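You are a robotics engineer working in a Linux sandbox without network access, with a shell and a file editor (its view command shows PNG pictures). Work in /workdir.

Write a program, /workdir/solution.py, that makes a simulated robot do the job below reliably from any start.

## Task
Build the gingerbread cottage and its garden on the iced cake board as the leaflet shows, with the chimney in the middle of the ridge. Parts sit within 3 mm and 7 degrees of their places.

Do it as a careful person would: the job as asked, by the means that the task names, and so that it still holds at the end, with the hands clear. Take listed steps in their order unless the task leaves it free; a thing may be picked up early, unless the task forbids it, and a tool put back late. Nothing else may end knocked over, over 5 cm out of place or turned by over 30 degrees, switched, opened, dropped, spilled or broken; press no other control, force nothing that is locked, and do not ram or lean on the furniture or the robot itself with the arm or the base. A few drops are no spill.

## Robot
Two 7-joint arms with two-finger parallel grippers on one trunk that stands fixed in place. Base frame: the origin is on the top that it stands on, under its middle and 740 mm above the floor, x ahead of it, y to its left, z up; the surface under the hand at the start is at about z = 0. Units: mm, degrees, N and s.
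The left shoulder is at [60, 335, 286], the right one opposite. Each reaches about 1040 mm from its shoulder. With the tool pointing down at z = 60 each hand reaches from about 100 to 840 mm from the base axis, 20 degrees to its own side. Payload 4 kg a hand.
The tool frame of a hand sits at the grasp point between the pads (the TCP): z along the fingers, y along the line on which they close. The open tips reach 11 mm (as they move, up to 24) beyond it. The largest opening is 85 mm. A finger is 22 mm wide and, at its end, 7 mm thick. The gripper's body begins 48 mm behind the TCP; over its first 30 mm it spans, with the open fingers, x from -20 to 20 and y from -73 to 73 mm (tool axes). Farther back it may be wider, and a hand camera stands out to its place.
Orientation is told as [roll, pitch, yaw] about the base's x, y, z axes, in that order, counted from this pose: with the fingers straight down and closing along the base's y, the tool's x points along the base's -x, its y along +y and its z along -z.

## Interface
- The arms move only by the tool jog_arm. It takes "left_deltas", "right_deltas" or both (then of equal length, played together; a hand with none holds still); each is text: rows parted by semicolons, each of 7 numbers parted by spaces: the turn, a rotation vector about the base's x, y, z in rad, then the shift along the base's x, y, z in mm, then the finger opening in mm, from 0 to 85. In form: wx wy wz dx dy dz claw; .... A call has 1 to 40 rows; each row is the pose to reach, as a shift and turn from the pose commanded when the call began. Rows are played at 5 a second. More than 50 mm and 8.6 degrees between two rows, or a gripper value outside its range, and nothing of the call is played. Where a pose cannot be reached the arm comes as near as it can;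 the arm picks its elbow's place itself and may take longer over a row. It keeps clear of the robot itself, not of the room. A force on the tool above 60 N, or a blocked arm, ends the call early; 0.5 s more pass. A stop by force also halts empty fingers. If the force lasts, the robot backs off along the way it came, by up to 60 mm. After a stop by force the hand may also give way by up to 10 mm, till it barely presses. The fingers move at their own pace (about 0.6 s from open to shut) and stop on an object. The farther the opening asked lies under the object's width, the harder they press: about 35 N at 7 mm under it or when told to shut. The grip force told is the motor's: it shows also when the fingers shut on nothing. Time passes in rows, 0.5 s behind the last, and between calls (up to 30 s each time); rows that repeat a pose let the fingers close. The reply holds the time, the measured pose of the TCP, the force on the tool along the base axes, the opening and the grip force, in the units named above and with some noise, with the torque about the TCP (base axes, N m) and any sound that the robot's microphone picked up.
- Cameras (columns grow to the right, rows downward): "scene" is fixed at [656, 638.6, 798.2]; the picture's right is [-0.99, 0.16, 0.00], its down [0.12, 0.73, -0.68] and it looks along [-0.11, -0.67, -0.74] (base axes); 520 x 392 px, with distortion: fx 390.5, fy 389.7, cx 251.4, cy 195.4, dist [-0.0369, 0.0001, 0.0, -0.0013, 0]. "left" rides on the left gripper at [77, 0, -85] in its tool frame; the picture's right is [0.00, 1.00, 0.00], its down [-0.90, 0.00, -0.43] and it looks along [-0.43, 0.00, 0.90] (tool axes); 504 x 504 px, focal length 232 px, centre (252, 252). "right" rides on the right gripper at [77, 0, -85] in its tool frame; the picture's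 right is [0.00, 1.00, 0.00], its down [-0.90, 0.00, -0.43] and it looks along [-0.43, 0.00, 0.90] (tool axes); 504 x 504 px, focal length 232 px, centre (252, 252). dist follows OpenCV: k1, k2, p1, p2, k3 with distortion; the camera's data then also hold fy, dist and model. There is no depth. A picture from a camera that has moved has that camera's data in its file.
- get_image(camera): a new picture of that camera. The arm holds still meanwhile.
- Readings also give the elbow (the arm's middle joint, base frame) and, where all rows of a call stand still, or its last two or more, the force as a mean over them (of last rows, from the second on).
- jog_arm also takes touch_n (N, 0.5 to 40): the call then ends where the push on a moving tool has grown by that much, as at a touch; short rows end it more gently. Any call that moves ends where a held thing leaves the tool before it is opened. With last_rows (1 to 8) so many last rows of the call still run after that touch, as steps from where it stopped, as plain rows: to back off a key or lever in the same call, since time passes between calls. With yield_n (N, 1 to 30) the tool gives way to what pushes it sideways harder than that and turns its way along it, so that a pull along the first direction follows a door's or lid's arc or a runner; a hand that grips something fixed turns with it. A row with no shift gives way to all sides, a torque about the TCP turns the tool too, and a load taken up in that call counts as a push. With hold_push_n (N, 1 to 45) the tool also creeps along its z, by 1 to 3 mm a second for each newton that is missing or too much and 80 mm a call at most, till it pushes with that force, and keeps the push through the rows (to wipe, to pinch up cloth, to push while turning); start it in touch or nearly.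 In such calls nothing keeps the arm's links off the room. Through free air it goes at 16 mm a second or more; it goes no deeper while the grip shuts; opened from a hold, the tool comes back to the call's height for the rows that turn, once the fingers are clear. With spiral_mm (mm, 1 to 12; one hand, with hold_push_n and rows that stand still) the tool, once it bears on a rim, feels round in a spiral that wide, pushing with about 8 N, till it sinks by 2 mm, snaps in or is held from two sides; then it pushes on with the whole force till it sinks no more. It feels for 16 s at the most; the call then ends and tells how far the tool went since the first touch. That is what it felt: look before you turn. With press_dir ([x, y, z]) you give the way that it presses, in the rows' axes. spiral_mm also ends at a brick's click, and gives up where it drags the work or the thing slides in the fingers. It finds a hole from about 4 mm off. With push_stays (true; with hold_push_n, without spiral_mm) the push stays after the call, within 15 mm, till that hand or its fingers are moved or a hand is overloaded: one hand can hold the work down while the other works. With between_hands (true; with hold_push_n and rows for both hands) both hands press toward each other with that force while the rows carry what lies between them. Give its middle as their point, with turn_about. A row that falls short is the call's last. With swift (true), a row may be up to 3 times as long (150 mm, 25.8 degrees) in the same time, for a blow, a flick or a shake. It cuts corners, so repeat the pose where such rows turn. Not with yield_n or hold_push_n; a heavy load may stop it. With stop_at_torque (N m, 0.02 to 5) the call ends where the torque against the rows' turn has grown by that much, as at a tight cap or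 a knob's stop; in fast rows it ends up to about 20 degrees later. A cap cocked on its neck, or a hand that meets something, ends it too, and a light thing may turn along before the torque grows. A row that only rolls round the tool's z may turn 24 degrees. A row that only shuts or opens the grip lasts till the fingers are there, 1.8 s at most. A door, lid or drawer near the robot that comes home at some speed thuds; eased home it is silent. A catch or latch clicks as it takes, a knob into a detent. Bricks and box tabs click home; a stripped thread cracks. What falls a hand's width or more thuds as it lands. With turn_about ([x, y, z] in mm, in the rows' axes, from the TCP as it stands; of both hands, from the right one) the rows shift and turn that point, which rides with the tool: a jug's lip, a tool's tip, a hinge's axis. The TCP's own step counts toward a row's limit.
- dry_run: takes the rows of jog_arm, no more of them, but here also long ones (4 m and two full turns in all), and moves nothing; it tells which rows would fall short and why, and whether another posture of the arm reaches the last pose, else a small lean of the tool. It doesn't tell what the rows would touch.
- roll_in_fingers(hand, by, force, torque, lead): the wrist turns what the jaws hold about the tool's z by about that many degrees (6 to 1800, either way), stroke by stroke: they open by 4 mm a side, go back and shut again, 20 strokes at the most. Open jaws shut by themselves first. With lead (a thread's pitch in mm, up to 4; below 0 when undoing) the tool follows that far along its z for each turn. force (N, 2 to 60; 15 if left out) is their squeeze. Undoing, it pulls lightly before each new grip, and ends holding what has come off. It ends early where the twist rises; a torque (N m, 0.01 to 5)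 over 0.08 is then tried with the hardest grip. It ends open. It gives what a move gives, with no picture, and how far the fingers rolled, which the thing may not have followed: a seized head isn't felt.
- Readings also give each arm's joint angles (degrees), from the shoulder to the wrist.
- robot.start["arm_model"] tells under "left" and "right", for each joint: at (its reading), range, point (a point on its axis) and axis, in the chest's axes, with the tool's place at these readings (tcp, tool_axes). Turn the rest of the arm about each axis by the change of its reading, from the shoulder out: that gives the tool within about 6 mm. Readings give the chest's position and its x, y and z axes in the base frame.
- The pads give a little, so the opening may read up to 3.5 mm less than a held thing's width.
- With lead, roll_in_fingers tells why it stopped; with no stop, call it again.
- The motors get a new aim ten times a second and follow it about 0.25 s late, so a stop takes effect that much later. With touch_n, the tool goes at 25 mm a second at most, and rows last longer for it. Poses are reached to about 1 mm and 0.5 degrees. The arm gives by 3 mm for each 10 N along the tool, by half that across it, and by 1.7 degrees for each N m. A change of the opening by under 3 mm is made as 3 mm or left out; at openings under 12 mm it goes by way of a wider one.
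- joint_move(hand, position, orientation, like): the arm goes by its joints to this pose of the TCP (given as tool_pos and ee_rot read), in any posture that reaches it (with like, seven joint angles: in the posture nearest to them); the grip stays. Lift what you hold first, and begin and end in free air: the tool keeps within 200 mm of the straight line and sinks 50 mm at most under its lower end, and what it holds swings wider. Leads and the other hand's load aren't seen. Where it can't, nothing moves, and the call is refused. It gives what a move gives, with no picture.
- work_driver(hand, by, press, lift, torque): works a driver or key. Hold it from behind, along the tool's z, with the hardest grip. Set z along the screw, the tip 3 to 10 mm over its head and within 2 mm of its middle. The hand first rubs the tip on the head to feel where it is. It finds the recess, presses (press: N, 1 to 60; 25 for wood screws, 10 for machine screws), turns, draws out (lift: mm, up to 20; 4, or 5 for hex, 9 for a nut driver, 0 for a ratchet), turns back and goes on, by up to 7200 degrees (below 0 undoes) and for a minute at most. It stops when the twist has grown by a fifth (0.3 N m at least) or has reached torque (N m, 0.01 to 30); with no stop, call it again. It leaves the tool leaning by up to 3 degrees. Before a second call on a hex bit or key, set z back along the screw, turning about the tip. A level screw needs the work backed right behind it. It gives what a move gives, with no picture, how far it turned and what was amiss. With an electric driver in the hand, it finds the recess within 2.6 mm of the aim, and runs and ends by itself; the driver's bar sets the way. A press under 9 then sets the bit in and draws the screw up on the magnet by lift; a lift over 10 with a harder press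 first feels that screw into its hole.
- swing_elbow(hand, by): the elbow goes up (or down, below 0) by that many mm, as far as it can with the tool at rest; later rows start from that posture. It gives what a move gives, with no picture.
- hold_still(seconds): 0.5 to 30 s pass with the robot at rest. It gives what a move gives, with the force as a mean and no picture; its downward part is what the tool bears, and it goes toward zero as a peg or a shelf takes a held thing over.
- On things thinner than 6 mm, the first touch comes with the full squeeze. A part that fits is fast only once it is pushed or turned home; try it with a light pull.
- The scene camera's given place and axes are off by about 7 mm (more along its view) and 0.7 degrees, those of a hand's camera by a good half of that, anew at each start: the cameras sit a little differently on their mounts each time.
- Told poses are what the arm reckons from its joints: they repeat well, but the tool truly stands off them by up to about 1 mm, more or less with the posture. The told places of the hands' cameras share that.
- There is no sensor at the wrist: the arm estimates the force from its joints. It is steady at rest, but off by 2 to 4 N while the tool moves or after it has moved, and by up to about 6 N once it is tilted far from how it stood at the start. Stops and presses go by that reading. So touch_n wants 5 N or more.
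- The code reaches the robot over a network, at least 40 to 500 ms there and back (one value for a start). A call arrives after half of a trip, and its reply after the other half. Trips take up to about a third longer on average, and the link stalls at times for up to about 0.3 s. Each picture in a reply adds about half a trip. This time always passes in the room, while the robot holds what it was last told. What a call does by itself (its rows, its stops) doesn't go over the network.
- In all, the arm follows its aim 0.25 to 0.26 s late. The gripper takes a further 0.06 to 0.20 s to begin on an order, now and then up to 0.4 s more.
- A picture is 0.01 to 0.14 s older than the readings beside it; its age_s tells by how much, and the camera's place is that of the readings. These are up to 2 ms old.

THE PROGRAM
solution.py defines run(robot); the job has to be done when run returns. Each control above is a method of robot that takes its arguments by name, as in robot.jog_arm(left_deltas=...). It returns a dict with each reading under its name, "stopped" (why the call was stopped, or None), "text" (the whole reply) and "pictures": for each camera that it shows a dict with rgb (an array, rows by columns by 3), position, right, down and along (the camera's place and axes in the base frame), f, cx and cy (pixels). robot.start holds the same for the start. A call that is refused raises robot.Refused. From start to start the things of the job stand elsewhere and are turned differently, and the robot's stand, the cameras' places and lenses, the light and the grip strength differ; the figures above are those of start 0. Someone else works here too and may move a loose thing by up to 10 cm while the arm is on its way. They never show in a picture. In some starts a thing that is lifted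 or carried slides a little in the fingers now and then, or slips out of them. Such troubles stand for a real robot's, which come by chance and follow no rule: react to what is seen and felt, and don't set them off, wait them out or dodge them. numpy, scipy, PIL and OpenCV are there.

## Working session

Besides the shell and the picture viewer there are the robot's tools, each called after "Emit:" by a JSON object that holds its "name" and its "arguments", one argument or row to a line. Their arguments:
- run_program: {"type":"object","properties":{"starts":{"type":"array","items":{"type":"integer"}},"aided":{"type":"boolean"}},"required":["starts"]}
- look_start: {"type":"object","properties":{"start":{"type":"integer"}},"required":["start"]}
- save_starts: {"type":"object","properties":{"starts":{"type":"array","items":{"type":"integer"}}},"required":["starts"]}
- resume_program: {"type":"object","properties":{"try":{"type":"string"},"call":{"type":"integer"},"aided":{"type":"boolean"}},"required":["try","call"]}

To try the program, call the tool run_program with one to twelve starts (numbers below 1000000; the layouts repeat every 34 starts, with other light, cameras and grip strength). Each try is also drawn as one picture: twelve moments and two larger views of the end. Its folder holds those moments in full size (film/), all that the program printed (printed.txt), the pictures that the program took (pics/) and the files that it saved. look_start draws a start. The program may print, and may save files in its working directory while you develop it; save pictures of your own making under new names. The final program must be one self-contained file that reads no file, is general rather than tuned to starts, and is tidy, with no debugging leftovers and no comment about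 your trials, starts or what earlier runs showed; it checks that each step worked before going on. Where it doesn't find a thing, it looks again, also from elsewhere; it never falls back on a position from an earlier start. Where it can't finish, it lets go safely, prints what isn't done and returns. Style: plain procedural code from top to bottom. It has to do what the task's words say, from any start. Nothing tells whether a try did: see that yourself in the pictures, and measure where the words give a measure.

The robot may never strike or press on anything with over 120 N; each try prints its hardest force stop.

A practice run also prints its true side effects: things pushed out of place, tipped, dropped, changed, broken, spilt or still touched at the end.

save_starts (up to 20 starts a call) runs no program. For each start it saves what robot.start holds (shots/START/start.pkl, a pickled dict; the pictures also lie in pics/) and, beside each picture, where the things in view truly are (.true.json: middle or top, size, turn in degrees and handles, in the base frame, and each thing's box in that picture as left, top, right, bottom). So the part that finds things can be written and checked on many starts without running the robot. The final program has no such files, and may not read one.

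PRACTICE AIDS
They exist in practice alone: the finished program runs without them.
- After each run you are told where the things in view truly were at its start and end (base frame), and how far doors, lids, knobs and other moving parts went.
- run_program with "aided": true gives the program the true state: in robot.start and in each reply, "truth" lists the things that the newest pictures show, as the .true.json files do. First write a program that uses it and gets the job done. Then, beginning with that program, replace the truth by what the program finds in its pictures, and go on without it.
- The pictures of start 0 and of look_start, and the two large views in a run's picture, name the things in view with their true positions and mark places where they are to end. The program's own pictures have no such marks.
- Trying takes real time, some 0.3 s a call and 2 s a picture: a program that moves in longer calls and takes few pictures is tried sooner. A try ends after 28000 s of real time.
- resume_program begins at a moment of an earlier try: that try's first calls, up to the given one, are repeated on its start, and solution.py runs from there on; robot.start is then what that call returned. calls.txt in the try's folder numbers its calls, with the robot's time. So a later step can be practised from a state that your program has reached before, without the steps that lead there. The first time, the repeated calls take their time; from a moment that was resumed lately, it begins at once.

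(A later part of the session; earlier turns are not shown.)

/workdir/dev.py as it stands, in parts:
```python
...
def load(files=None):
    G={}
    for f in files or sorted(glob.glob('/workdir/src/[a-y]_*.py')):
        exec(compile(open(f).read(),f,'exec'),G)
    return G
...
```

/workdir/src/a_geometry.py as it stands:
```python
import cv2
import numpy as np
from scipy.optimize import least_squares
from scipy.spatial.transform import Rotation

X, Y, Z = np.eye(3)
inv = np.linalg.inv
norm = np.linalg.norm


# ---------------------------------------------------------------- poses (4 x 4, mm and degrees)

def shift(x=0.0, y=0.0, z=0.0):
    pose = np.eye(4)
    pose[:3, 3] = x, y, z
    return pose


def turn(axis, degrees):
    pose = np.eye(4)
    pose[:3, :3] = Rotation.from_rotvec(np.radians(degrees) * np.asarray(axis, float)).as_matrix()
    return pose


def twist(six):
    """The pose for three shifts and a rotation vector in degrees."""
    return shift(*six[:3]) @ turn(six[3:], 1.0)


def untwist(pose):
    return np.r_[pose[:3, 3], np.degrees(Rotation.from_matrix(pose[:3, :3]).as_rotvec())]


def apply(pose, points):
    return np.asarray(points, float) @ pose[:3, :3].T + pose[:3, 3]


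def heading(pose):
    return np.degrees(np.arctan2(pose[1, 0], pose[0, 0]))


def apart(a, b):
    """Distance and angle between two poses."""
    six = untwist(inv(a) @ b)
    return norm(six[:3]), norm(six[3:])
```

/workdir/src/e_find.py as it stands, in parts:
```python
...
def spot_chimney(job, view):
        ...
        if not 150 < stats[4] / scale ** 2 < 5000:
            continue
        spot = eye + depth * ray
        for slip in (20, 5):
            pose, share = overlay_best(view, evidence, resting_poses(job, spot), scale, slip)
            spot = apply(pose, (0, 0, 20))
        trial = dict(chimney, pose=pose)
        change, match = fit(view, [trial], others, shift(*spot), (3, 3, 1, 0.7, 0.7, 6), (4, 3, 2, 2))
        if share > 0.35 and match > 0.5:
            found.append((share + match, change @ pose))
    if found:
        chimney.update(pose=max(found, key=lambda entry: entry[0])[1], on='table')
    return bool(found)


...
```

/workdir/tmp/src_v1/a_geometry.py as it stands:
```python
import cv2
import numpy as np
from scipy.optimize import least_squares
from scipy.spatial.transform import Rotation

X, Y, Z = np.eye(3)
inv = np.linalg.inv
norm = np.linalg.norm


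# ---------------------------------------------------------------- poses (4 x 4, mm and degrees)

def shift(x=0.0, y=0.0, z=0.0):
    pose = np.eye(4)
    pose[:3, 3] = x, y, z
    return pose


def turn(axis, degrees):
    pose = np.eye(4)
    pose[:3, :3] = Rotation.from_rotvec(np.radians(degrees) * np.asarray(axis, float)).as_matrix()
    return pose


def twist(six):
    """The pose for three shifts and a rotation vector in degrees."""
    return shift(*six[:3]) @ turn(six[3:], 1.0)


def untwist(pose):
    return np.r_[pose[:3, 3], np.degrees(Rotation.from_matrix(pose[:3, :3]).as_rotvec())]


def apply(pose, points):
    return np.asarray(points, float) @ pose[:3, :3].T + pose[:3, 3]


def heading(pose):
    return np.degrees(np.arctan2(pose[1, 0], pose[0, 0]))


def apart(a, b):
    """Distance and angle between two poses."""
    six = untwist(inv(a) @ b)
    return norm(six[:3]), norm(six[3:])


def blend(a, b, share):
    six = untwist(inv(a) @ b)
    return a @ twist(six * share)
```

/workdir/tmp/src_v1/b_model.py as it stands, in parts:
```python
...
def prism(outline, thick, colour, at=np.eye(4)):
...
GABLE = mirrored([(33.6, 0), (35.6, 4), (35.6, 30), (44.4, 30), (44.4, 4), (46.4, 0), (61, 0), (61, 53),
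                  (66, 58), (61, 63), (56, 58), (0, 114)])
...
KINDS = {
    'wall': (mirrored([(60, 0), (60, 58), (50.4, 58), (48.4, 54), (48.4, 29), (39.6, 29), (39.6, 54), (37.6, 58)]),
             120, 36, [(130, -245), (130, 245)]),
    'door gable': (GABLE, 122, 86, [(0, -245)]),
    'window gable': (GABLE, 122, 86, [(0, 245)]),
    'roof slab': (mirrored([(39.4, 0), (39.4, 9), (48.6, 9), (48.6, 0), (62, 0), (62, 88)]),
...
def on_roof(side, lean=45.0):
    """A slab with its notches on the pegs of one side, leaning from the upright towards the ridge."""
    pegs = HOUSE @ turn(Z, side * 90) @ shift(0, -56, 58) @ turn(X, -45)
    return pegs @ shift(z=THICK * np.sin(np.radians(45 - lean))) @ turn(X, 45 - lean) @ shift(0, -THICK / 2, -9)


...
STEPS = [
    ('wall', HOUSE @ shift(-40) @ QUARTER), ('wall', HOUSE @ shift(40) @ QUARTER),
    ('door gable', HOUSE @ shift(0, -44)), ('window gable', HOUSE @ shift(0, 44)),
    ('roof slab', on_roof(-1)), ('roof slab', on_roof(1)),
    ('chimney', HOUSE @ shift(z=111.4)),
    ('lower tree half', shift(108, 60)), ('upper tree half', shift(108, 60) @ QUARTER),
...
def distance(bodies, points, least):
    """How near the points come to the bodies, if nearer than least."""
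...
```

```bash
cd /workdir && ls runs | tail -20 && ls runs/013_start0 | head -20 && cat runs/013_start0/log.txt | head -120
```

```text
002_start1
004_start0
005_start0
006_start7
007_start7
008_start10
008_start7
009_start10
009_start2
010_start15
010_start2
011_start2
012_start2
013_start0
013_start10
013_start3
013_start4
013_start5
013_start7
calls.txt
film
film.png
log.txt
pics
printed.txt
rec.pkl
solution.py
3   SEARCH 0.46 [543.  36.] -94
3   SEARCH 0.35 [371.  36.] 2
5   fit 0 v [1] board m 0.91 n 823 [ 0.06  2.    4.06  0.26 -0.21  0.72] 
5   fit 1 v [1] board m 0.91 n 823 [-0.    0.    0.01  0.   -0.    0.  ] 
7   fit 2 v [2] board m 0.90 n 968 [ 0.46  1.26  3.82 -0.12 -0.18  0.03] 
7   fit 3 v [2] board m 0.90 n 968 [-0.  0.  0. -0. -0. -0.] 
9   fit 4 v [3] board m 0.91 n 793 [ 1.05  0.19  4.47 -0.17  0.05 -0.03] 
9   fit 5 v [3] board m 0.91 n 793 [ 0.01 -0.   -0.   -0.01  0.01 -0.  ] 
11   fit 6 v [4] board m 0.89 n 764 [ 0.68 -1.06  4.43  0.12  0.    0.02] 
11   fit 7 v [4] board m 0.89 n 763 [ 0.   -0.    0.01  0.    0.01  0.  ] 
11 CALIB right [ 0.01 -0.09  4.45  0.2  -0.01 -0.04]
15   fit 8 v [5] board m 0.89 n 797 [ 2.25 -1.75  1.68 -0.31 -0.04  0.38] 
15   fit 9 v [5] board m 0.89 n 797 [-0.    0.    0.   -0.01 -0.    0.  ] 
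17   fit 10 v [6] board m 0.88 n 979 [ 0.74  3.23  1.46  0.03 -0.46 -0.  ] 
17   fit 11 v [6] board m 0.88 n 979 [ 0.   -0.   -0.01  0.01 -0.01 -0.  ] 
19   fit 12 v [7] board m 0.89 n 840 [-2.32  1.7   1.13  0.32 -0.11  0.01] 
19   fit 13 v [7] board m 0.89 n 840 [ 0.   -0.   -0.02 -0.    0.   -0.  ] 
21   fit 14 v [8] board m 0.88 n 840 [-3.01 -1.35  0.52  0.24  0.42 -0.09] 
21   fit 15 v [8] board m 0.89 n 840 [ 0.   -0.   -0.02  0.    0.01 -0.  ] 
21 CALIB left [-0.47  0.6   1.78 -0.32 -0.31  0.03]
23   SEARCH 0.19 [377.  36.] 1
23   fit 16 v [9] rack m 0.90 n 336 [-0.96  2.51  0.03 -0.04  0.14  0.01] 
27   SEARCH 0.19 [374.    40.49] 1
27   fit 17 v [10] rack m 0.94 n 406 [ 1.21 -0.51 -0.1   0.06  0.15 -0.3 ] 
27 PLAN wall ('right', 'board', 'tilt 0 w 7.0 cost 2') t 76.9 real 83
29   fit 18 v [11] rack m 0.94 n 673 [ 0.03 -0.6  -0.47 -0.01  0.08  0.05] 
29   fit 19 v [11] wall m 1.00 n 49 [-0.    0.03  0.   -0.17  0.08 -0.07] true-est [-0.2 -0.6  0.6] yaw 0 tilt 0
32   fingers 6.5 7.7 0.0
34   fingers 6.45 7.2 0.2
36   fingers 6.4 7.2 2.0
38   fingers 6.35 7.2 3.6
39   view 12 held wall true-est [-1.1 -1.3  0.2] yaw 0 tilt 0 F 3.6
40  TAKE True
42   view 13 held wall true-est [-1.3 -0.   0.5] yaw 0 tilt 0 F 3.7
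42   fit 20 v [13] board m 0.82 n 532 [-0.24 -0.21 -0.13  0.    0.04 -0.17] 
42   fit 21 v [13] wall m 0.96 n 70 [-0.79  0.17 -0.16 -0.13 -0.13 -0.06] true-est [-0.5 -0.3  0.7] yaw 0 tilt 0
45   view 14 held wall true-est [-0.6 -0.8  0.3] yaw 0 tilt 3 F 2.8
45   fit 22 v [14] wall m 0.80 n 66 [ 0.06 -0.06  0.13  0.06  0.04 -0.03] true-est [-0.7 -0.7  0.2] yaw 0 tilt 3
47  PUT True
49   fit 23 v [15] board m 0.85 n 601 [-0.14 -0.03 -0.03  0.27  0.02 -0.02] 
49   fit 24 v [15] wall m 0.81 n 80 [-0.12 -0.8   0.67 -0.22 -0.87 -0.69] true-est [ 0.  -0.2  2.2] yaw 1 tilt 3
49  INSPECT True off [-0.1  -0.8   0.65 -0.21 -0.87 -0.69]
49 PLAN wall ('left', 'board', 'tilt 0 w 7.0 cost 5') t 118.1 real 154
53   fit 25 v [16] rack m 0.95 n 558 [ 0.59 -0.79 -0.09 -0.04  0.23  0.21] 
53   fit 26 v [16] wall m 1.00 n 47 [-0.    0.06 -0.   -0.16  0.05 -0.05] true-est [ 0.2 -0.3  0.8] yaw 0 tilt 0
56   fingers 6.5 6.7 3.8
57   view 17 held wall true-est [ 0.9 -1.3  0.7] yaw 0 tilt 0 F 3.8
58  TAKE True
60   view 18 held wall true-est [ 0.5 -1.1  0.8] yaw 0 tilt 1 F 4.0
60   fit 27 v [18] board m 0.61 n 505 [ 0.51  0.32  0.26 -0.13 -0.1   0.27] 
60   fit 28 v [18] wall m 0.91 n 70 [ 0.71 -0.51  0.09  0.16 -0.01  0.09] true-est [-0.2 -0.5  0.7] yaw 0 tilt 1
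63   view 19 held wall true-est [-0.4 -0.3  0.3] yaw 0 tilt 1 F 3.8
63   fit 29 v [19] wall m 0.82 n 57 [ 0.18 -0.09 -0.05 -0.23  0.05  0.08] true-est [-0.6 -0.3  0.3] yaw 0 tilt 1
65  PUT True
67   fit 30 v [20] board m 0.74 n 671 [ 0.12 -0.32  0.12  0.03  0.18 -0.15] 
67   fit 31 v [20] wall m 0.98 n 81 [-0.43 -0.01 -0.44 -0.25 -0.07  0.07] true-est [-0.5 -0.5  0.4] yaw 0 tilt 0
67  INSPECT True off [-0.43 -0.01 -0.44 -0.25 -0.07  0.07]
67 PLAN door gable ('right', 'board', 'tilt 0 w 7.0 cost 5') t 154.0 real 214
71   fit 32 v [21] rack m 0.88 n 380 [-0.25  0.43 -0.55  0.12 -0.13 -0.28] 
71   fit 33 v [21] door gable m 0.95 n 55 [ 0.1   0.08 -0.02  0.05  0.    0.02] true-est [-0.1 -0.7  1.1] yaw 0 tilt 0
74   fingers 6.5 6.7 4.5
75   view 22 held door gable true-est [-0.9 -0.6  0.8] yaw 0 tilt 1 F 4.5
76  TAKE True
78   view 23 held door gable true-est [-1.3  1.   0.7] yaw 0 tilt 0 F 4.5
78   fit 34 v [23] board m 0.91 n 835 [-1.11 -0.38  0.44  0.01 -0.05 -0.15] 
78   fit 35 v [23] door gable m 0.98 n 63 [-0.23  0.03 -0.08 -0.18 -0.15  0.04] true-est [-1.   0.8  0.8] yaw 0 tilt 0
81   view 24 held door gable true-est [-0.6  1.3  1.4] yaw 0 tilt 1 F 4.4
81   fit 36 v [24] door gable m 0.93 n 74 [-0.03  0.28 -0.25  0.2   0.16 -0.25] true-est [-0.7  1.2  1.7] yaw 0 tilt 1
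83  PUT True
85   fit 37 v [25] board m 0.90 n 862 [-0.15 -0.04  0.15  0.1  -0.   -0.02] 
85   fit 38 v [25] door gable m 0.91 n 68 [-0.88 -0.6  -0.55 -0.46  0.11 -0.02] true-est [1.1 0.3 0.4] yaw 0 tilt 0
85  INSPECT True off [-0.87 -0.6  -0.54 -0.46  0.11 -0.02]
85 PLAN window gable ('left', 'board', 'tilt 0 w 7.0 cost 6') t 198.8 real 285
89   fit 39 v [26] rack m 0.81 n 402 [ 0.57 -0.36 -0.48 -0.15 -0.06  0.3 ] 
89   fit 40 v [26] window gable m 1.00 n 55 [ 0.01  0.01 -0.02  0.06 -0.04 -0.11] true-est [ 0.2 -0.1  1.1] yaw 0 tilt 0
92   fingers 6.5 7.2 4.6
93   view 27 held window gable true-est [ 0.9 -1.8  0.9] yaw 0 tilt 1 F 4.6
94  TAKE True
96   view 28 held window gable true-est [ 0.1 -0.5  1.4] yaw 0 tilt 0 F 3.9
96   fit 41 v [28] board m 0.84 n 802 [ 1.03  0.52 -0.1   0.05 -0.02  0.21] 
96   fit 42 v [28] window gable m 1.00 n 55 [ 0.67 -0.56  0.22  0.1   0.21  0.18] true-est [-0.8  0.1  1.2] yaw 0 tilt 0
99   view 29 held window gable true-est [-1.6  0.3  0.5] yaw 0 tilt 0 F 4.1
99   fit 43 v [29] window gable m 1.00 n 64 [-0.03 -0.17 -0.18 -0.14  0.05  0.05] true-est [-1.6  0.3  0.7] yaw 0 tilt 0
101  PUT True
103   fit 44 v [30] board m 0.86 n 876 [-0.23 -0.12  0.38  0.12 -0.02  0.01] 
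103   fit 45 v [30] window gable m 0.69 n 67 [-0.48  0.17 -0.52  0.    0.19  0.2 ] true-est [ 1.1  0.8 -0. ] yaw -0 tilt 0
103  INSPECT True off [-0.48  0.17 -0.52  0.    0.19  0.2 ]
103 PLAN roof slab ('right', 'board', 'tilt 0 w 7.0 cost 5') t 241.8 real 353
107   fit 46 v [31] rack m 0.92 n 592 [-0.68  0.71 -0.26 -0.01 -0.   -0.31] 
107   fit 47 v [31] roof slab m 1.00 n 47 [-0.05 -0.03 -0.   -0.14  0.04 -0.01] true-est [-0.2 -0.7  0.2] yaw 0 tilt 0
110   fingers 6.5 7.2 4.4
111   view 32 held roof slab true-est [-1.3 -1.2 -0.1] yaw 0 tilt 1 F 4.4
112  TAKE True
114   view 33 held roof slab true-est [-1.9  0.1 -0.2] yaw -0 tilt 33 F 4.0
114   fit 48 v [33] board m 0.67 n 497 [-0.28 -0.31 -0.1   0.11  0.01 -0.3 ] 
114   fit 49 v [33] roof slab m 0.90 n 52 [-0.45 -0.01 -0.37 -0.24 -0.23  0.07] true-est [-1.2 -0.1  0.2] yaw -0 tilt 33
118   view 34 held roof slab true-est [-1.6 -0.1  0.3] yaw -1 tilt 33 F 3.3
118   fit 50 v [34] roof slab m 0.88 n 51 [-0.12 -0.02 -0.26 -0.04 -0.07  0.  ] true-est [-1.4 -0.1  0.5] yaw -1 tilt 33
122  PUT True
124   fit 51 v [35] board m 0.72 n 471 [-0.04 -0.15  0.21 -0.06 -0.01  0.14] 
124   fit 52 v [35] roof slab m 0.89 n 18 [ 0.3  -0.04 -0.34  0.49  0.19  0.09] true-est [-0.6  0.  -0.6] yaw -1 tilt 45
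124  INSPECT True off [ 0.3  -0.04 -0.35  0.49  0.19  0.09]
124 PLAN roof slab ('left', 'board', 'tilt 0 w 7.0 cost 11') t 292.4 real 438
128   fit 53 v [36] rack m 0.84 n 574 [ 0.27 -0.75  0.15  0.11  0.3   0.24] 
128   fit 54 v [36] roof slab m 1.00 n 46 [-0.11 -0.03 -0.    0.07 -0.    0.01] true-est [ 0.6  0.2 -0.3] yaw 0 tilt 0
131   fingers 6.5 6.7 3.8
132   view 37 held roof slab true-est [ 1.2  0.6 -0.3] yaw 0 tilt 0 F 3.8
133  TAKE True
135   view 38 held roof slab true-est [ 1.1  1.  -0.6] yaw 0 tilt 25 F 3.6
135   fit 55 v [38] board m 0.67 n 465 [ 0.67  0.08 -0.24 -0.02 -0.01 -0.02] 
135   fit 56 v [38] roof slab m 0.97 n 60 [ 0.29  0.38 -0.26 -0.33  0.01  0.07] true-est [ 0.8  0.4 -0.3] yaw 0 tilt 25
139   view 39 held roof slab true-est [ 0.6  0.2 -0.1] yaw 0 tilt 24 F 4.4
139   fit 57 v [39] roof slab m 0.95 n 60 [ 0.33  0.17 -0.28  0.19 -0.12  0.05] true-est [0.4 0.1 0.2] yaw 0 tilt 24
140   fingers 16.38 16.8 0.3
143  PUT True
145   fit 58 v [40] board m 0.93 n 517 [-0.19  0.12  0.38 -0.21  0.11  0.19] 
145   fit 59 v [40] roof slab m 0.96 n 68 [-0.66  0.68  0.54 -0.53 -0.14 -0.68] true-est [ 0.3 -0.3 -0.3] yaw -1 tilt 45
145  INSPECT True off [-0.66  0.68  0.54 -0.53 -0.13 -0.68]
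156 PLAN chimney ('left', 'board', 'tilt 0 w 24 cost 2') t 370.9 real 545
158   fit 60 v [45] chimney m 0.83 n 69 [ 0.01 -0.22 -0.01 -0.05  0.11  0.11] true-est [-0.   0.2  0. ] yaw -0 tilt 0
```

View /workdir/start0/pics/000_scene.png

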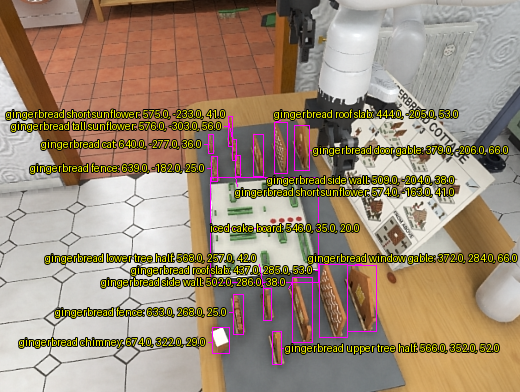

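View /workdir/runs/013_start0/film.png

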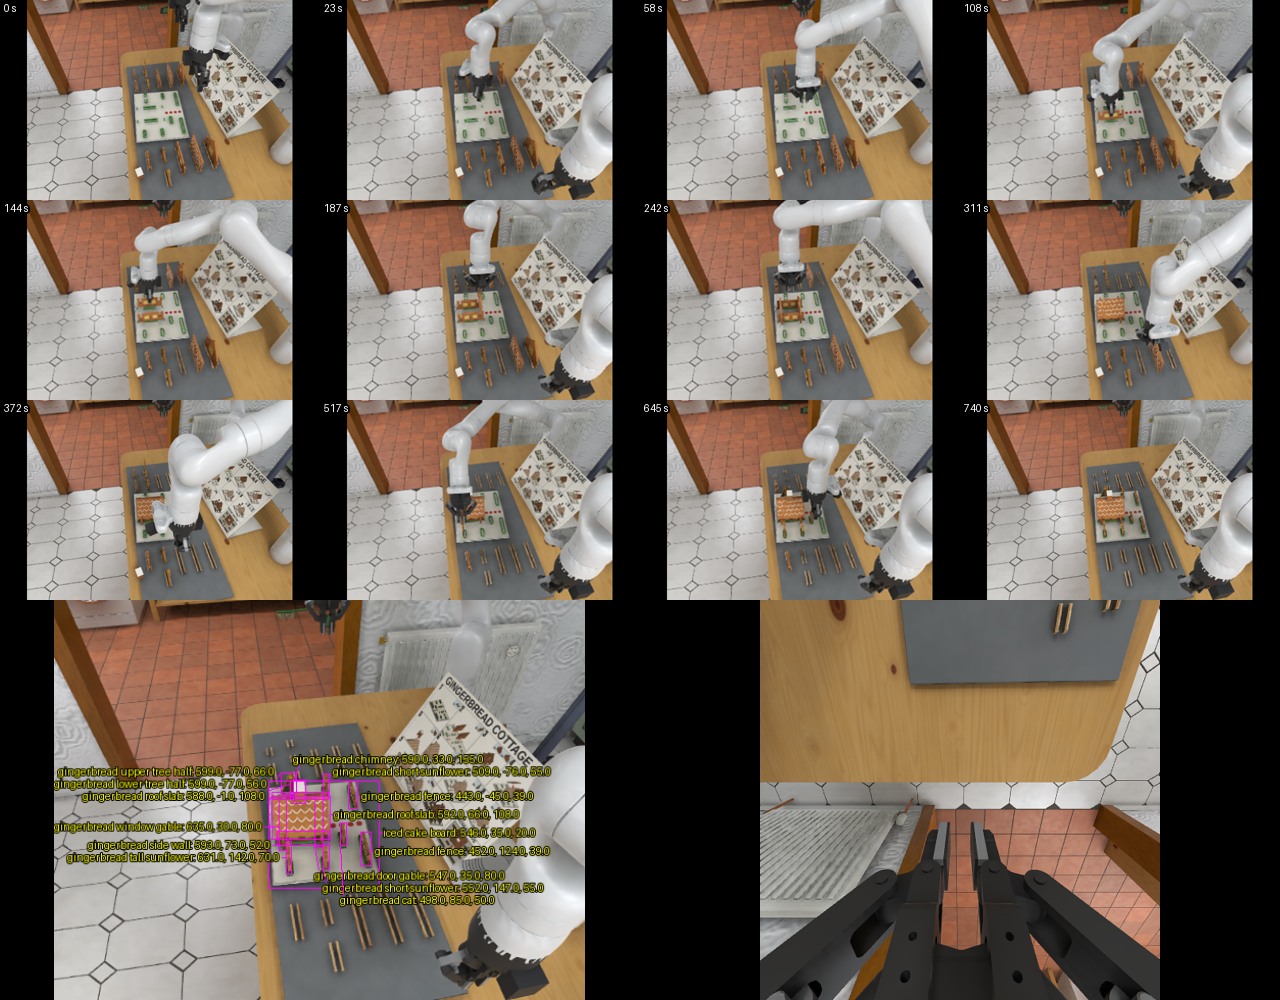

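```bash
cd /workdir && cat tmp/t_chim.py tmp/sv.py tmp/t_held.py; cat runs/013_start0/printed.txt; ls runs/013_start0/film
```

```text
import sys;sys.path.insert(0,'/workdir')
from dev import *;from show import montage
G=load();globals().update(G);np.set_printoptions(precision=1,suppress=True,linewidth=200)
ims=[]
for run in sys.argv[1:]:
    R=recload(run);ids=[i for i,V in enumerate(R['views']) if not any(b['name']=='chimney' for b in V['bodies'])]
    k=ids[-1]
    for i in (9,k-3,k-2,k-1,k+1):
        V=R['views'][i]
        if V['cam']=='scene': continue
        v=review(G,R,i);B=[rebody(G,b) for b in V['bodies'] if b['name']!='chimney']
        ch=dict(kind='chimney',pose=shift(z=-500),prisms=CHIMNEY,on='lost')
        job=dict(rack=B[0],board=B[1],parts=B[2:]+[ch],chimney=ch)
        locate(job,'rack',v);t0=time.time();ok=spot_chimney(job,v)
        T=[t for t in V['truth'] if 'chim' in t['name']]
        if ok:
            P=ch['pose'];up=P[2,2]>.7
            print(run[-7:],i,apply(P,(0,0,20)),'tilt %.0f yaw %.0f'%(np.degrees(np.arccos(P[2,2])),heading(P) if up else np.degrees(np.arctan2(P[1,2],P[0,2]))),'|',T and (T[0]['centre'],T[0]['yaw'],T[0]['tilt']),'%.1fs'%(time.time()-t0))
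        else:
            px=T and project(v,np.array(T[0]['centre']))[0]
            print(run[-7:],i,'none',px,'%.1fs'%(time.time()-t0))
import sys;sys.path.insert(0,'/workdir')
from dev import *;from show import montage
import cv2
R=recload(sys.argv[1]);ks=eval(sys.argv[2]);z=float(sys.argv[3]);c=eval(sys.argv[4]);cols=int(sys.argv[5])
ims=[]
for k in ks:
    im=cv2.resize(R['views'][k]['view']['rgb'][c[1]:c[3],c[0]:c[2]],None,fx=z,fy=z,interpolation=cv2.INTER_CUBIC)
    cv2.putText(im,str(k),(4,16),0,0.6,(255,0,255),2);ims.append(im)
montage(ims,cols,'/workdir/tmp/a.png')
import sys;sys.path.insert(0,'/workdir')
from dev import *;from show import montage
G=load();globals().update(G);np.set_printoptions(precision=1,suppress=True,linewidth=200)
def cases(run):
    R=recload(run);n=0
    for i,V in enumerate(R['views']):
        B=[rebody(G,b) for b in V['bodies']];H=[b for b in B if b.get('on') in HANDS]
        n=n+1 if H else 0
        if not H: continue
        v=review(G,R,i);p=H[0];grp=[b for b in B if b['name']=='board' or b.get('on')=='board']
        if n>1:
            c,m=fit(v,grp,[b for b in B if not any(b is g for g in grp)],grp[0]['pose'],(3,3,.8,.25,.25,1),(5,3,2,2));move(grp,c)
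        else: m=0
        yield i,n,v,p,[b for b in B if b is not p],V['tools'][p['on']]@shift(z=10),m
if __name__=='__main__':
  ims=[]
  for run in sys.argv[1:]:
    for i,n,v,p,O,fr,bm in cases(run):
        t=time.time();p0=p['pose']
        c,m=fit(v,[p],O,fr,(.5,.7,.5,2,.4,.7),(6,4,2.5,2));move([p],c)
        c2,g=scan(v,p,O,fr,10)
        print(i,n,p['kind'][:9],'b%.2f m%.2f'%(bm,m),untwist(inv(fr)@c@fr),'scan %.1f'%g,untwist(inv(fr)@c2@fr)[[0,2,4]] if g>0 else '')
        if n==2: ims.append(overlay(G,v,[p],O,3,(202,130,302,370)))
  montage(ims[:14],7,'tmp/a.png')
00_0s.png
01_23s.png
02_58s.png
03_108s.png
04_144s.png
05_187s.png
06_242s.png
07_311s.png
08_372s.png
09_517s.png
10_645s.png
11_740s.png
```

```bash
cd /workdir && cat > tmp/t_contact.py <<'E'
import sys;sys.path.insert(0,'/workdir')
from dev import *
G=load(['/workdir/src/a_geometry.py','/workdir/src/b_model.py']);globals().update(G)
def dense(outline,pose,step=0.25):
    o=np.array(outline,float);P=[]
    for y in np.linspace(-3.5,3.5,15):
        for a,b in zip(o,np.roll(o,-1,0)):
            P.append(np.insert(np.linspace(a,b,int(norm(b-a)/step)+1),1,y,axis=1))
    return apply(pose,np.vstack(P))
gab=[dict(pose=p,prisms=[prism(GABLE,7,'brown')]) for k,p in STEPS if 'gable' in k]
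for lean in (33,25,17):
  for dx in (0,2):
    for dy in (0,-1,1):
      pts=dense(KINDS['roof slab'][0],shift(dy)@on_roof(1,lean)@shift(x=dx));pts=pts[pts[:,2]<75]
      z=next((z for z in np.arange(20,-3,-0.25) if distance(gab,pts+(0,0,z),1)<0.02),None)
      print(lean,dx,dy,z,end=' | ')
    print()
E
python3 tmp/t_contact.py; python3 tmp/t_chim.py runs/013_start3 2>&1 | tail -5
```

```text
33 0 0 0.0 | 33 0 -1 1.0 | 33 0 1 0.5 | 
33 2 0 10.5 | 33 2 -1 10.0 | 33 2 1 11.25 | 
25 0 0 0.0 | 25 0 -1 1.0 | 25 0 1 0.5 | 
25 2 0 10.0 | 25 2 -1 9.5 | 25 2 1 10.5 | 
17 0 0 0.0 | 17 0 -1 1.0 | 17 0 1 0.5 | 
17 2 0 9.75 | 17 2 -1 9.5 | 17 2 1 10.0 | 
_start3 9 none [190.8 333.7] 1.5s
_start3 41 [ 662.9 -583.1   15.7] tilt 88 yaw -130 | ([564.0, 339.0, 29.0], 51.0, 0) 2.9s
_start3 42 none [-44.3 165.7] 1.9s
_start3 43 [563.1 339.5  29. ] tilt 0 yaw 51 | ([564.0, 339.0, 29.0], 51.0, 0) 2.8s
_start3 45 [562.7 339.1  28.9] tilt 0 yaw 51 | ([564.0, 339.0, 29.0], 51.0, 0) 4.9s
```

```bash
cd /workdir && python3 - <<'E'
import re
s=open('src/e_find.py').read()
s2=s.replace("        if share > 0.35 and match > 0.5:\n","        print('   cand',spot.round(),'share %.2f match %.2f'%(share,match))\n        if share > 0.35 and match > 0.5:\n")
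open('tmp/e_dbg.py','w').write(s2)
t=open('tmp/t_chim.py').read().replace("G=load();","G=load([f if 'e_find' not in f else '/workdir/tmp/e_dbg.py' for f in sorted(glob.glob('/workdir/src/[a-f]_*.py'))]);")
open('tmp/t_chim2.py','w').write(t)
E
python3 tmp/t_chim2.py runs/013_start3 runs/013_start7 runs/013_start0 runs/013_start5 runs/013_start10 runs/013_start4 2>&1 | cut -c1-130; python3 tmp/sv.py runs/013_start3 "[41,43]" 1 "(0,0,504,504)" 2
```

```text
   cand [158. 127.  16.] share 0.78 match 0.21
   cand [169. 142.  16.] share 0.73 match 0.24
   cand [ 33. 607.  16.] share -0.12 match 0.24
   cand [-61. 653.  12.] share 0.28 match 0.00
_start3 9 none [190.8 333.7] 1.3s
   cand [ 662. -582.   16.] share 0.61 match 0.71
   cand [ 312. -696.   16.] share -0.04 match 0.10
   cand [ 266. -668.   16.] share 0.07 match 0.24
   cand [ 276. -738.   16.] share 0.08 match 0.00
   cand [290.  -9.  12.] share 0.42 match 0.17
   cand [192. 182.  16.] share 0.31 match 0.25
   cand [273. 110.  12.] share 0.28 match 0.18
   cand [ 170. -634.   16.] share 0.10 match 0.14
   cand [233. 105.  12.] share 0.36 match 0.58
   cand [ 168. -635.   16.] share 0.10 match 0.21
   cand [ 113. -715.   16.] share 0.22 match 0.55
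   cand [ 125. -724.   16.] share 0.21 match 0.42
_start3 41 [ 662.9 -583.1   15.7] tilt 88 yaw -130 | ([564.0, 339.0, 29.0], 51.0, 0) 2.8s
   cand [671. 215.  20.] share -0.30 match 0.07
   cand [672. 180.  20.] share -0.28 match 0.04
   cand [ 237. -228.   16.] share -0.02 match 0.22
   cand [ 210. -326.   12.] share -0.31 match 0.25
   cand [206. -20.  20.] share 0.56 match 0.08
   cand [  -6. -621.   16.] share 0.30 match 0.00
   cand [ -40. -636.   16.] share 0.35 match 0.00
_start3 42 none [-44.3 165.7] 1.8s
   cand [671. 391.  20.] share -0.05 match 0.07
   cand [676. 305.  20.] share -0.02 match 0.35
   cand [672. 271.  20.] share 0.11 match 0.35
   cand [672. 232.  20.] share 0.06 match 0.30
   cand [674. 161.  20.] share -0.17 match 0.14
   cand [563. 339.  29.] share 0.77 match 1.00
   cand [469. 472.  16.] share -0.37 match 0.11
   cand [ 207. -217.   12.] share 0.43 match 0.17
_start3 43 [563.1 339.5  29. ] tilt 0 yaw 51 | ([564.0, 339.0, 29.0], 51.0, 0) 2.8s
   cand [678. 459.  20.] share 0.35 match 0.00
   cand [671. 385.  20.] share 0.11 match 0.29
   cand [670. 352.  20.] share -0.04 match 0.23
   cand [470. 478.  16.] share -0.49 match 0.11
   cand [563. 339.  29.] share 0.89 match 0.85
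   cand [562. 339.  29.] share 0.87 match 0.85
_start3 45 [562.7 339.1  28.9] tilt 0 yaw 51 | ([564.0, 339.0, 29.0], 51.0, 0) 4.7s
   cand [705.  84.  16.] share 0.79 match 0.83
   cand [205. 180.  16.] share 0.78 match 0.66
_start7 9 [704.9  84.1  15.6] tilt 88 yaw 40 | ([704.0, 84.0, 16.0], 40.0, 88) 1.0s
   cand [693.  79.  16.] share 0.49 match 0.00
   cand [ 420. -587.   12.] share 0.48 match 0.45
   cand [ 389. -632.   16.] share 0.24 match 0.43
   cand [ 301. -618.   16.] share 0.11 match 0.23
   cand [305. 112.  12.] share 0.49 match 0.00
   cand [200. 227.  16.] share 0.39 match 0.19
   cand [ 263. -567.   16.] share -0.34 match 0.09
   cand [ 212. -601.   16.] share -0.27 match 0.00
   cand [192. 214.  16.] share 0.39 match 0.19
_start7 41 none [-19.5  40.9] 2.3s
   cand [704.  84.  16.] share 0.78 match 0.68
   cand [433. 443.  25.] share -0.32 match 0.00
   cand [435. 440.  25.] share -0.32 match 0.00
   cand [ 262. -273.   12.] share -0.31 match 0.19
   cand [263.  34.  20.] share 0.40 match 0.30
_start7 42 [704.8  83.7  15.6] tilt 88 yaw 40 | ([704.0, 84.0, 16.0], 40.0, 88) 1.5s
   cand [704.  85.  16.] share 0.70 match 0.91
   cand [515. 532.  16.] share -0.34 match 0.15
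   cand [387. 667.  16.] share 0.02 match 0.21
   cand [260.  55.  16.] share 0.12 match 0.20
   cand [ 202. -132.   16.] share 0.33 match 0.21
   cand [199. -40.  16.] share 0.19 match 0.21
_start7 43 [704.3  85.   15.5] tilt 89 yaw 39 | ([704.0, 84.0, 16.0], 40.0, 88) 2.0s
   cand [705.  84.  16.] share 0.77 match 0.78
   cand [530. 479.  16.] share -0.48 match 0.20
_start7 45 [704.6  83.7  15.6] tilt 88 yaw 39 | ([704.0, 84.0, 16.0], 40.0, 88) 0.6s
   cand [283. 105.  20.] share 0.21 match 0.19
   cand [282. 107.  20.] share 0.19 match 0.27
   cand [270. 196.  20.] share -0.08 match 0.23
   cand [673. 322.  29.] share 0.61 match 0.65
   cand [674. 321.  29.] share 0.62 match 0.63
_start0 9 [674.4 322.3  29. ] tilt 0 yaw 104 | ([674.0, 322.0, 29.0], -75.0, 0) 1.9s
   cand [ 722. -307.   20.] share -0.14 match 0.11
   cand [ 717. -354.   20.] share -0.18 match 0.07
   cand [ 718. -404.   20.] share -0.20 match 0.04
   cand [ 732. -479.   16.] share 0.67 match 0.02
   cand [ 440. -579.   12.] share 0.65 match 0.12
   cand [ 393. -622.   16.] share 0.34 match 0.27
   cand [ 281. -649.   16.] share 0.24 match 0.24
   cand [ 324. -193.   20.] share -0.10 match 0.67
   cand [ 282. -192.   16.] share -0.13 match 0.33
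   cand [ 208. -591.   16.] share 0.05 match 0.14
   cand [222. 167.  16.] share 0.44 match 0.25
   cand [ 180. -638.   16.] share 0.16 match 0.33
_start0 41 none [-233.3   78.9] 3.4s
   cand [673. 323.  29.] share 0.35 match 0.59
   cand [257.  36.  16.] share 0.19 match 0.22
   cand [ 251. -279.   20.] share -0.08 match 0.00
_start0 42 [673.2 322.   28.9] tilt 0 yaw 104 | ([674.0, 322.0, 29.0], -75.0, 0) 0.8s
   cand [674. 323.  29.] share 0.82 match 1.00
   cand [518. 524.  16.] share -0.28 match 0.07
   cand [383. 667.  16.] share 0.02 match 0.18
   cand [379. 628.  20.] share 0.14 match 0.16
   cand [277. -87.  16.] share 0.06 match 0.23
   cand [264. -12.  16.] share 0.23 match 0.08
   cand [ 205. -165.   16.] share 0.30 match 0.28
_start0 43 [673.4 322.3  28.9] tilt 0 yaw 105 | ([674.0, 322.0, 29.0], -75.0, 0) 1.8s
   cand [674. 322.  29.] share 0.87 match 0.98
   cand [674. 322.  29.] share 0.86 match 0.98
_start0 45 [673.8 322.   28.7] tilt 0 yaw 105 | ([674.0, 322.0, 29.0], -75.0, 0) 1.2s
   cand [250. 182.  16.] share 0.68 match 0.29
   cand [233. 235.  20.] share -0.01 match 0.31
   cand [515. 473.  20.] share -0.09 match 0.19
_start5 9 none [151.4 336.5] 1.1s
   cand [ 364. -677.   16.] share 0.22 match 0.00
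   cand [ 299. -674.   16.] share 0.27 match 0.21
   cand [242. 244.  16.] share 0.62 match 0.41
   cand [ 309. -652.   16.] share 0.19 match 0.18
   cand [ 288. -684.   16.] share 0.30 match 0.19
   cand [ 201. -647.   16.] share 0.09 match 0.20
   cand [ 178. -690.   16.] share 0.23 match 0.19
_start5 41 none [-316.    97.4] 1.4s
   cand [332. 204.  20.] share -0.18 match 0.35
   cand [321.   4.  20.] share 0.22 match 0.40
   cand [ 260. -322.   12.] share -0.18 match 0.15
   cand [202.   1.  16.] share 0.06 match 0.24
_start5 42 none [-91.6  98. ] 0.9s
   cand [661. 394.  29.] share 0.85 match 1.00
   cand [661. 394.  29.] share 0.84 match 1.00
   cand [571. 605.  16.] share 0.15 match 0.08
   cand [547. 605.  16.] share 0.13 match 0.14
   cand [518. 476.  16.] share -0.16 match 0.13
   cand [446. 611.  12.] share 0.10 match 0.21
   cand [374. 580.  20.] share 0.25 match 0.08
   cand [ 275. -132.   16.] share -0.18 match 0.29
   cand [281. -91.  16.] share 0.09 match 0.23
   cand [ 277. -130.   16.] share -0.18 match 0.29
   cand [ 227. -191.   20.] share -0.10 match 0.08
_start5 43 [660.9 393.9  28.8] tilt 0 yaw 83 | ([662.0, 393.0, 29.0], 83.0, 0) 3.0s
   cand [643. 338.  29.] share 0.92 match 1.00
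   cand [513. 483.  16.] share -0.37 match 0.09
   cand [451. 556.  20.] share 0.12 match 0.18
_start5 45 [642.8 337.8  28.8] tilt 0 yaw 85 | ([644.0, 337.0, 29.0], 86.0, 0) 1.6s
   cand [675.  92.  29.] share 0.86 match 0.74
   cand [282. 152.  20.] share 0.18 match 0.27
   cand [202. 222.  16.] share 0.40 match 0.20
start10 9 [674.9  91.7  29. ] tilt 0 yaw 58 | ([676.0, 91.0, 29.0], -122.0, 0) 1.5s
   cand [722.  44.  20.] share -0.31 match 0.08
   cand [722. -11.  20.] share -0.27 match 0.00
   cand [724. -52.  20.] share -0.23 match 0.07
   cand [ 725. -107.   20.] share -0.19 match 0.08
   cand [ 726. -190.   20.] share -0.05 match 0.37
   cand [ 725. -308.   20.] share -0.15 match 0.08
   cand [ 724. -420.   20.] share -0.29 match 0.04
   cand [ 733. -497.   16.] share 0.70 match 0.22
   cand [672.  97.  25.] share 0.58 match 0.27
   cand [ 412. -610.   12.] share 0.35 match 0.13
   cand [ 433. -595.   16.] share 0.54 match 0.14
   cand [ 313. -614.   16.] share 0.20 match 0.19
   cand [294. 204.  20.] share 0.35 match 0.16
   cand [300. 154.  12.] share 0.44 match 0.00
   cand [ 209. -592.   16.] share 0.12 match 0.21
   cand [185. 263.  12.] share 0.48 match 0.41
   cand [ 190. -634.   16.] share 0.21 match 0.21
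start10 41 none [-17.6  97.5] 5.4s
   cand [724. -81.  20.] share -0.20 match 0.07
   cand [721. 284.  20.] share -0.31 match 0.07
   cand [721. 244.  20.] share -0.28 match 0.07
   cand [675.  92.  29.] share 0.88 match 0.93
   cand [448. 429.  25.] share -0.36 match 0.00
   cand [434. 423.  25.] share -0.36 match 0.00
   cand [ 254. -278.   20.] share -0.07 match 0.12
start10 42 [675.5  91.2  29. ] tilt 0 yaw 58 | ([676.0, 91.0, 29.0], -122.0, 0) 2.3s
   cand [721. 604.  20.] share -0.23 match 0.00
   cand [722. 460.  20.] share -0.15 match 0.05
   cand [721. 455.  20.] share -0.14 match 0.05
   cand [726. 404.  20.] share -0.11 match 0.05
   cand [726. 343.  20.] share -0.02 match 0.37
   cand [721. 282.  20.] share -0.07 match 0.31
   cand [722. 147.  20.] share -0.25 match 0.04
   cand [675.  92.  29.] share 0.84 match 0.98
   cand [518. 527.  16.] share -0.36 match 0.11
   cand [255. -57.  16.] share 0.12 match 0.15
   cand [ 276. -146.   20.] share 0.42 match 0.00
start10 43 [675.7  91.7  28.7] tilt 0 yaw 59 | ([676.0, 91.0, 29.0], -122.0, 0) 3.9s
   cand [676.  91.  29.] share 0.94 match 0.92
   cand [676.  91.  29.] share 0.93 match 0.92
start10 45 [675.8  90.8  28.8] tilt 0 yaw 58 | ([676.0, 91.0, 29.0], -122.0, 0) 1.1s
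   cand [278. 235.  20.] share 0.24 match 0.18
   cand [707. 196.  20.] share -0.26 match 0.25
   cand [284. 323.  12.] share -0.46 match 0.09
   cand [-14. 770.  12.] share 0.28 match 0.14
_start4 9 none [162.9 343.2] 1.5s
   cand [722.  80.  20.] share -0.18 match 0.37
   cand [722.  43.  20.] share -0.16 match 0.08
   cand [ 723. -137.   20.] share -0.01 match 0.30
   cand [722. 155.  20.] share -0.31 match 0.00
   cand [ 537. -468.   16.] share 0.80 match 0.12
   cand [ 404. -469.   20.] share -0.09 match 0.00
   cand [ 379. -512.   16.] share 0.12 match 0.03
   cand [ 311. -519.   16.] share 0.10 match 0.17
   cand [283. 135.  16.] share 0.06 match 0.19
   cand [ 289. -107.   20.] share -0.05 match 0.16
   cand [238. 229.  12.] share 0.49 match 0.48
   cand [275. 288.  12.] share 0.33 match 0.35
   cand [ 211. -472.   16.] share 0.10 match 0.19
   cand [ 213. -469.   16.] share 0.10 match 0.13
   cand [ 152. -552.   16.] share 0.16 match 0.46
_start4 41 none [-291.   132.2] 3.9s
   cand [719. 373.  20.] share -0.24 match 0.42
   cand [719. 322.  20.] share -0.19 match 0.00
   cand [721. 257.  20.] share -0.14 match 0.07
   cand [723. 199.  20.] share -0.07 match 0.09
   cand [721. 164.  20.] share -0.02 match 0.38
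   cand [721.  93.  20.] share -0.03 match 0.29
   cand [721.  50.  20.] share -0.10 match 0.37
   cand [722.  -6.  20.] share -0.19 match 0.07
   cand [720. -65.  20.] share -0.23 match 0.37
   cand [ 720. -124.   20.] share -0.30 match 0.27
   cand [563. 479.  25.] share -0.35 match 0.00
   cand [469. 486.  29.] share -0.43 match 0.00
   cand [447. 526.  25.] share -0.32 match 0.00
   cand [ 231. -178.   16.] share 0.04 match 0.14
   cand [242. 186.  16.] share 0.28 match 0.26
   cand [   2. -486.   16.] share 0.30 match 0.00
   cand [  -5. -492.   16.] share 0.31 match 0.00
_start4 42 none [-92.9 127. ] 5.5s
   cand [720. 704.  20.] share -0.16 match 0.09
   cand [721. 553.  20.] share -0.12 match 0.08
   cand [722. 493.  20.] share -0.04 match 0.33
   cand [721. 438.  20.] share 0.03 match 0.37
   cand [722. 366.  20.] share -0.05 match 0.25
   cand [722. 322.  20.] share -0.12 match 0.46
   cand [721. 247.  20.] share -0.19 match 0.14
   cand [721. 208.  20.] share -0.24 match 0.45
   cand [645. 542.  29.] share 0.76 match 0.97
   cand [522. 617.  16.] share -0.35 match 0.12
   cand [390. 762.  16.] share 0.03 match 0.23
   cand [289. 221.  16.] share 0.05 match 0.15
   cand [330. 102.  12.] share 0.10 match 0.07
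   cand [298.  16.  16.] share 0.31 match 0.12
   cand [231. 143.  12.] share 0.54 match 0.60
   cand [209.  43.  12.] share 0.46 match 0.33
_start4 43 [645.2 541.8  28.8] tilt 0 yaw 63 | ([646.0, 542.0, 29.0], 63.0, 0) 4.9s
   cand [729. 634.  20.] share 0.01 match 0.28
   cand [725. 582.  20.] share 0.01 match 0.25
   cand [725. 575.  20.] share 0.01 match 0.41
   cand [725. 542.  20.] share -0.11 match 0.48
   cand [526. 632.  16.] share -0.52 match 0.07
   cand [645. 543.  29.] share 0.87 match 0.78
   cand [725. 506.  20.] share -0.20 match 0.45
   cand [725. 487.  20.] share -0.26 match 0.26
   cand [725. 439.  20.] share -0.34 match 0.46
_start4 45 [645.5 542.4  28.8] tilt 0 yaw 63 | ([646.0, 542.0, 29.0], 63.0, 0) 5.3s
```

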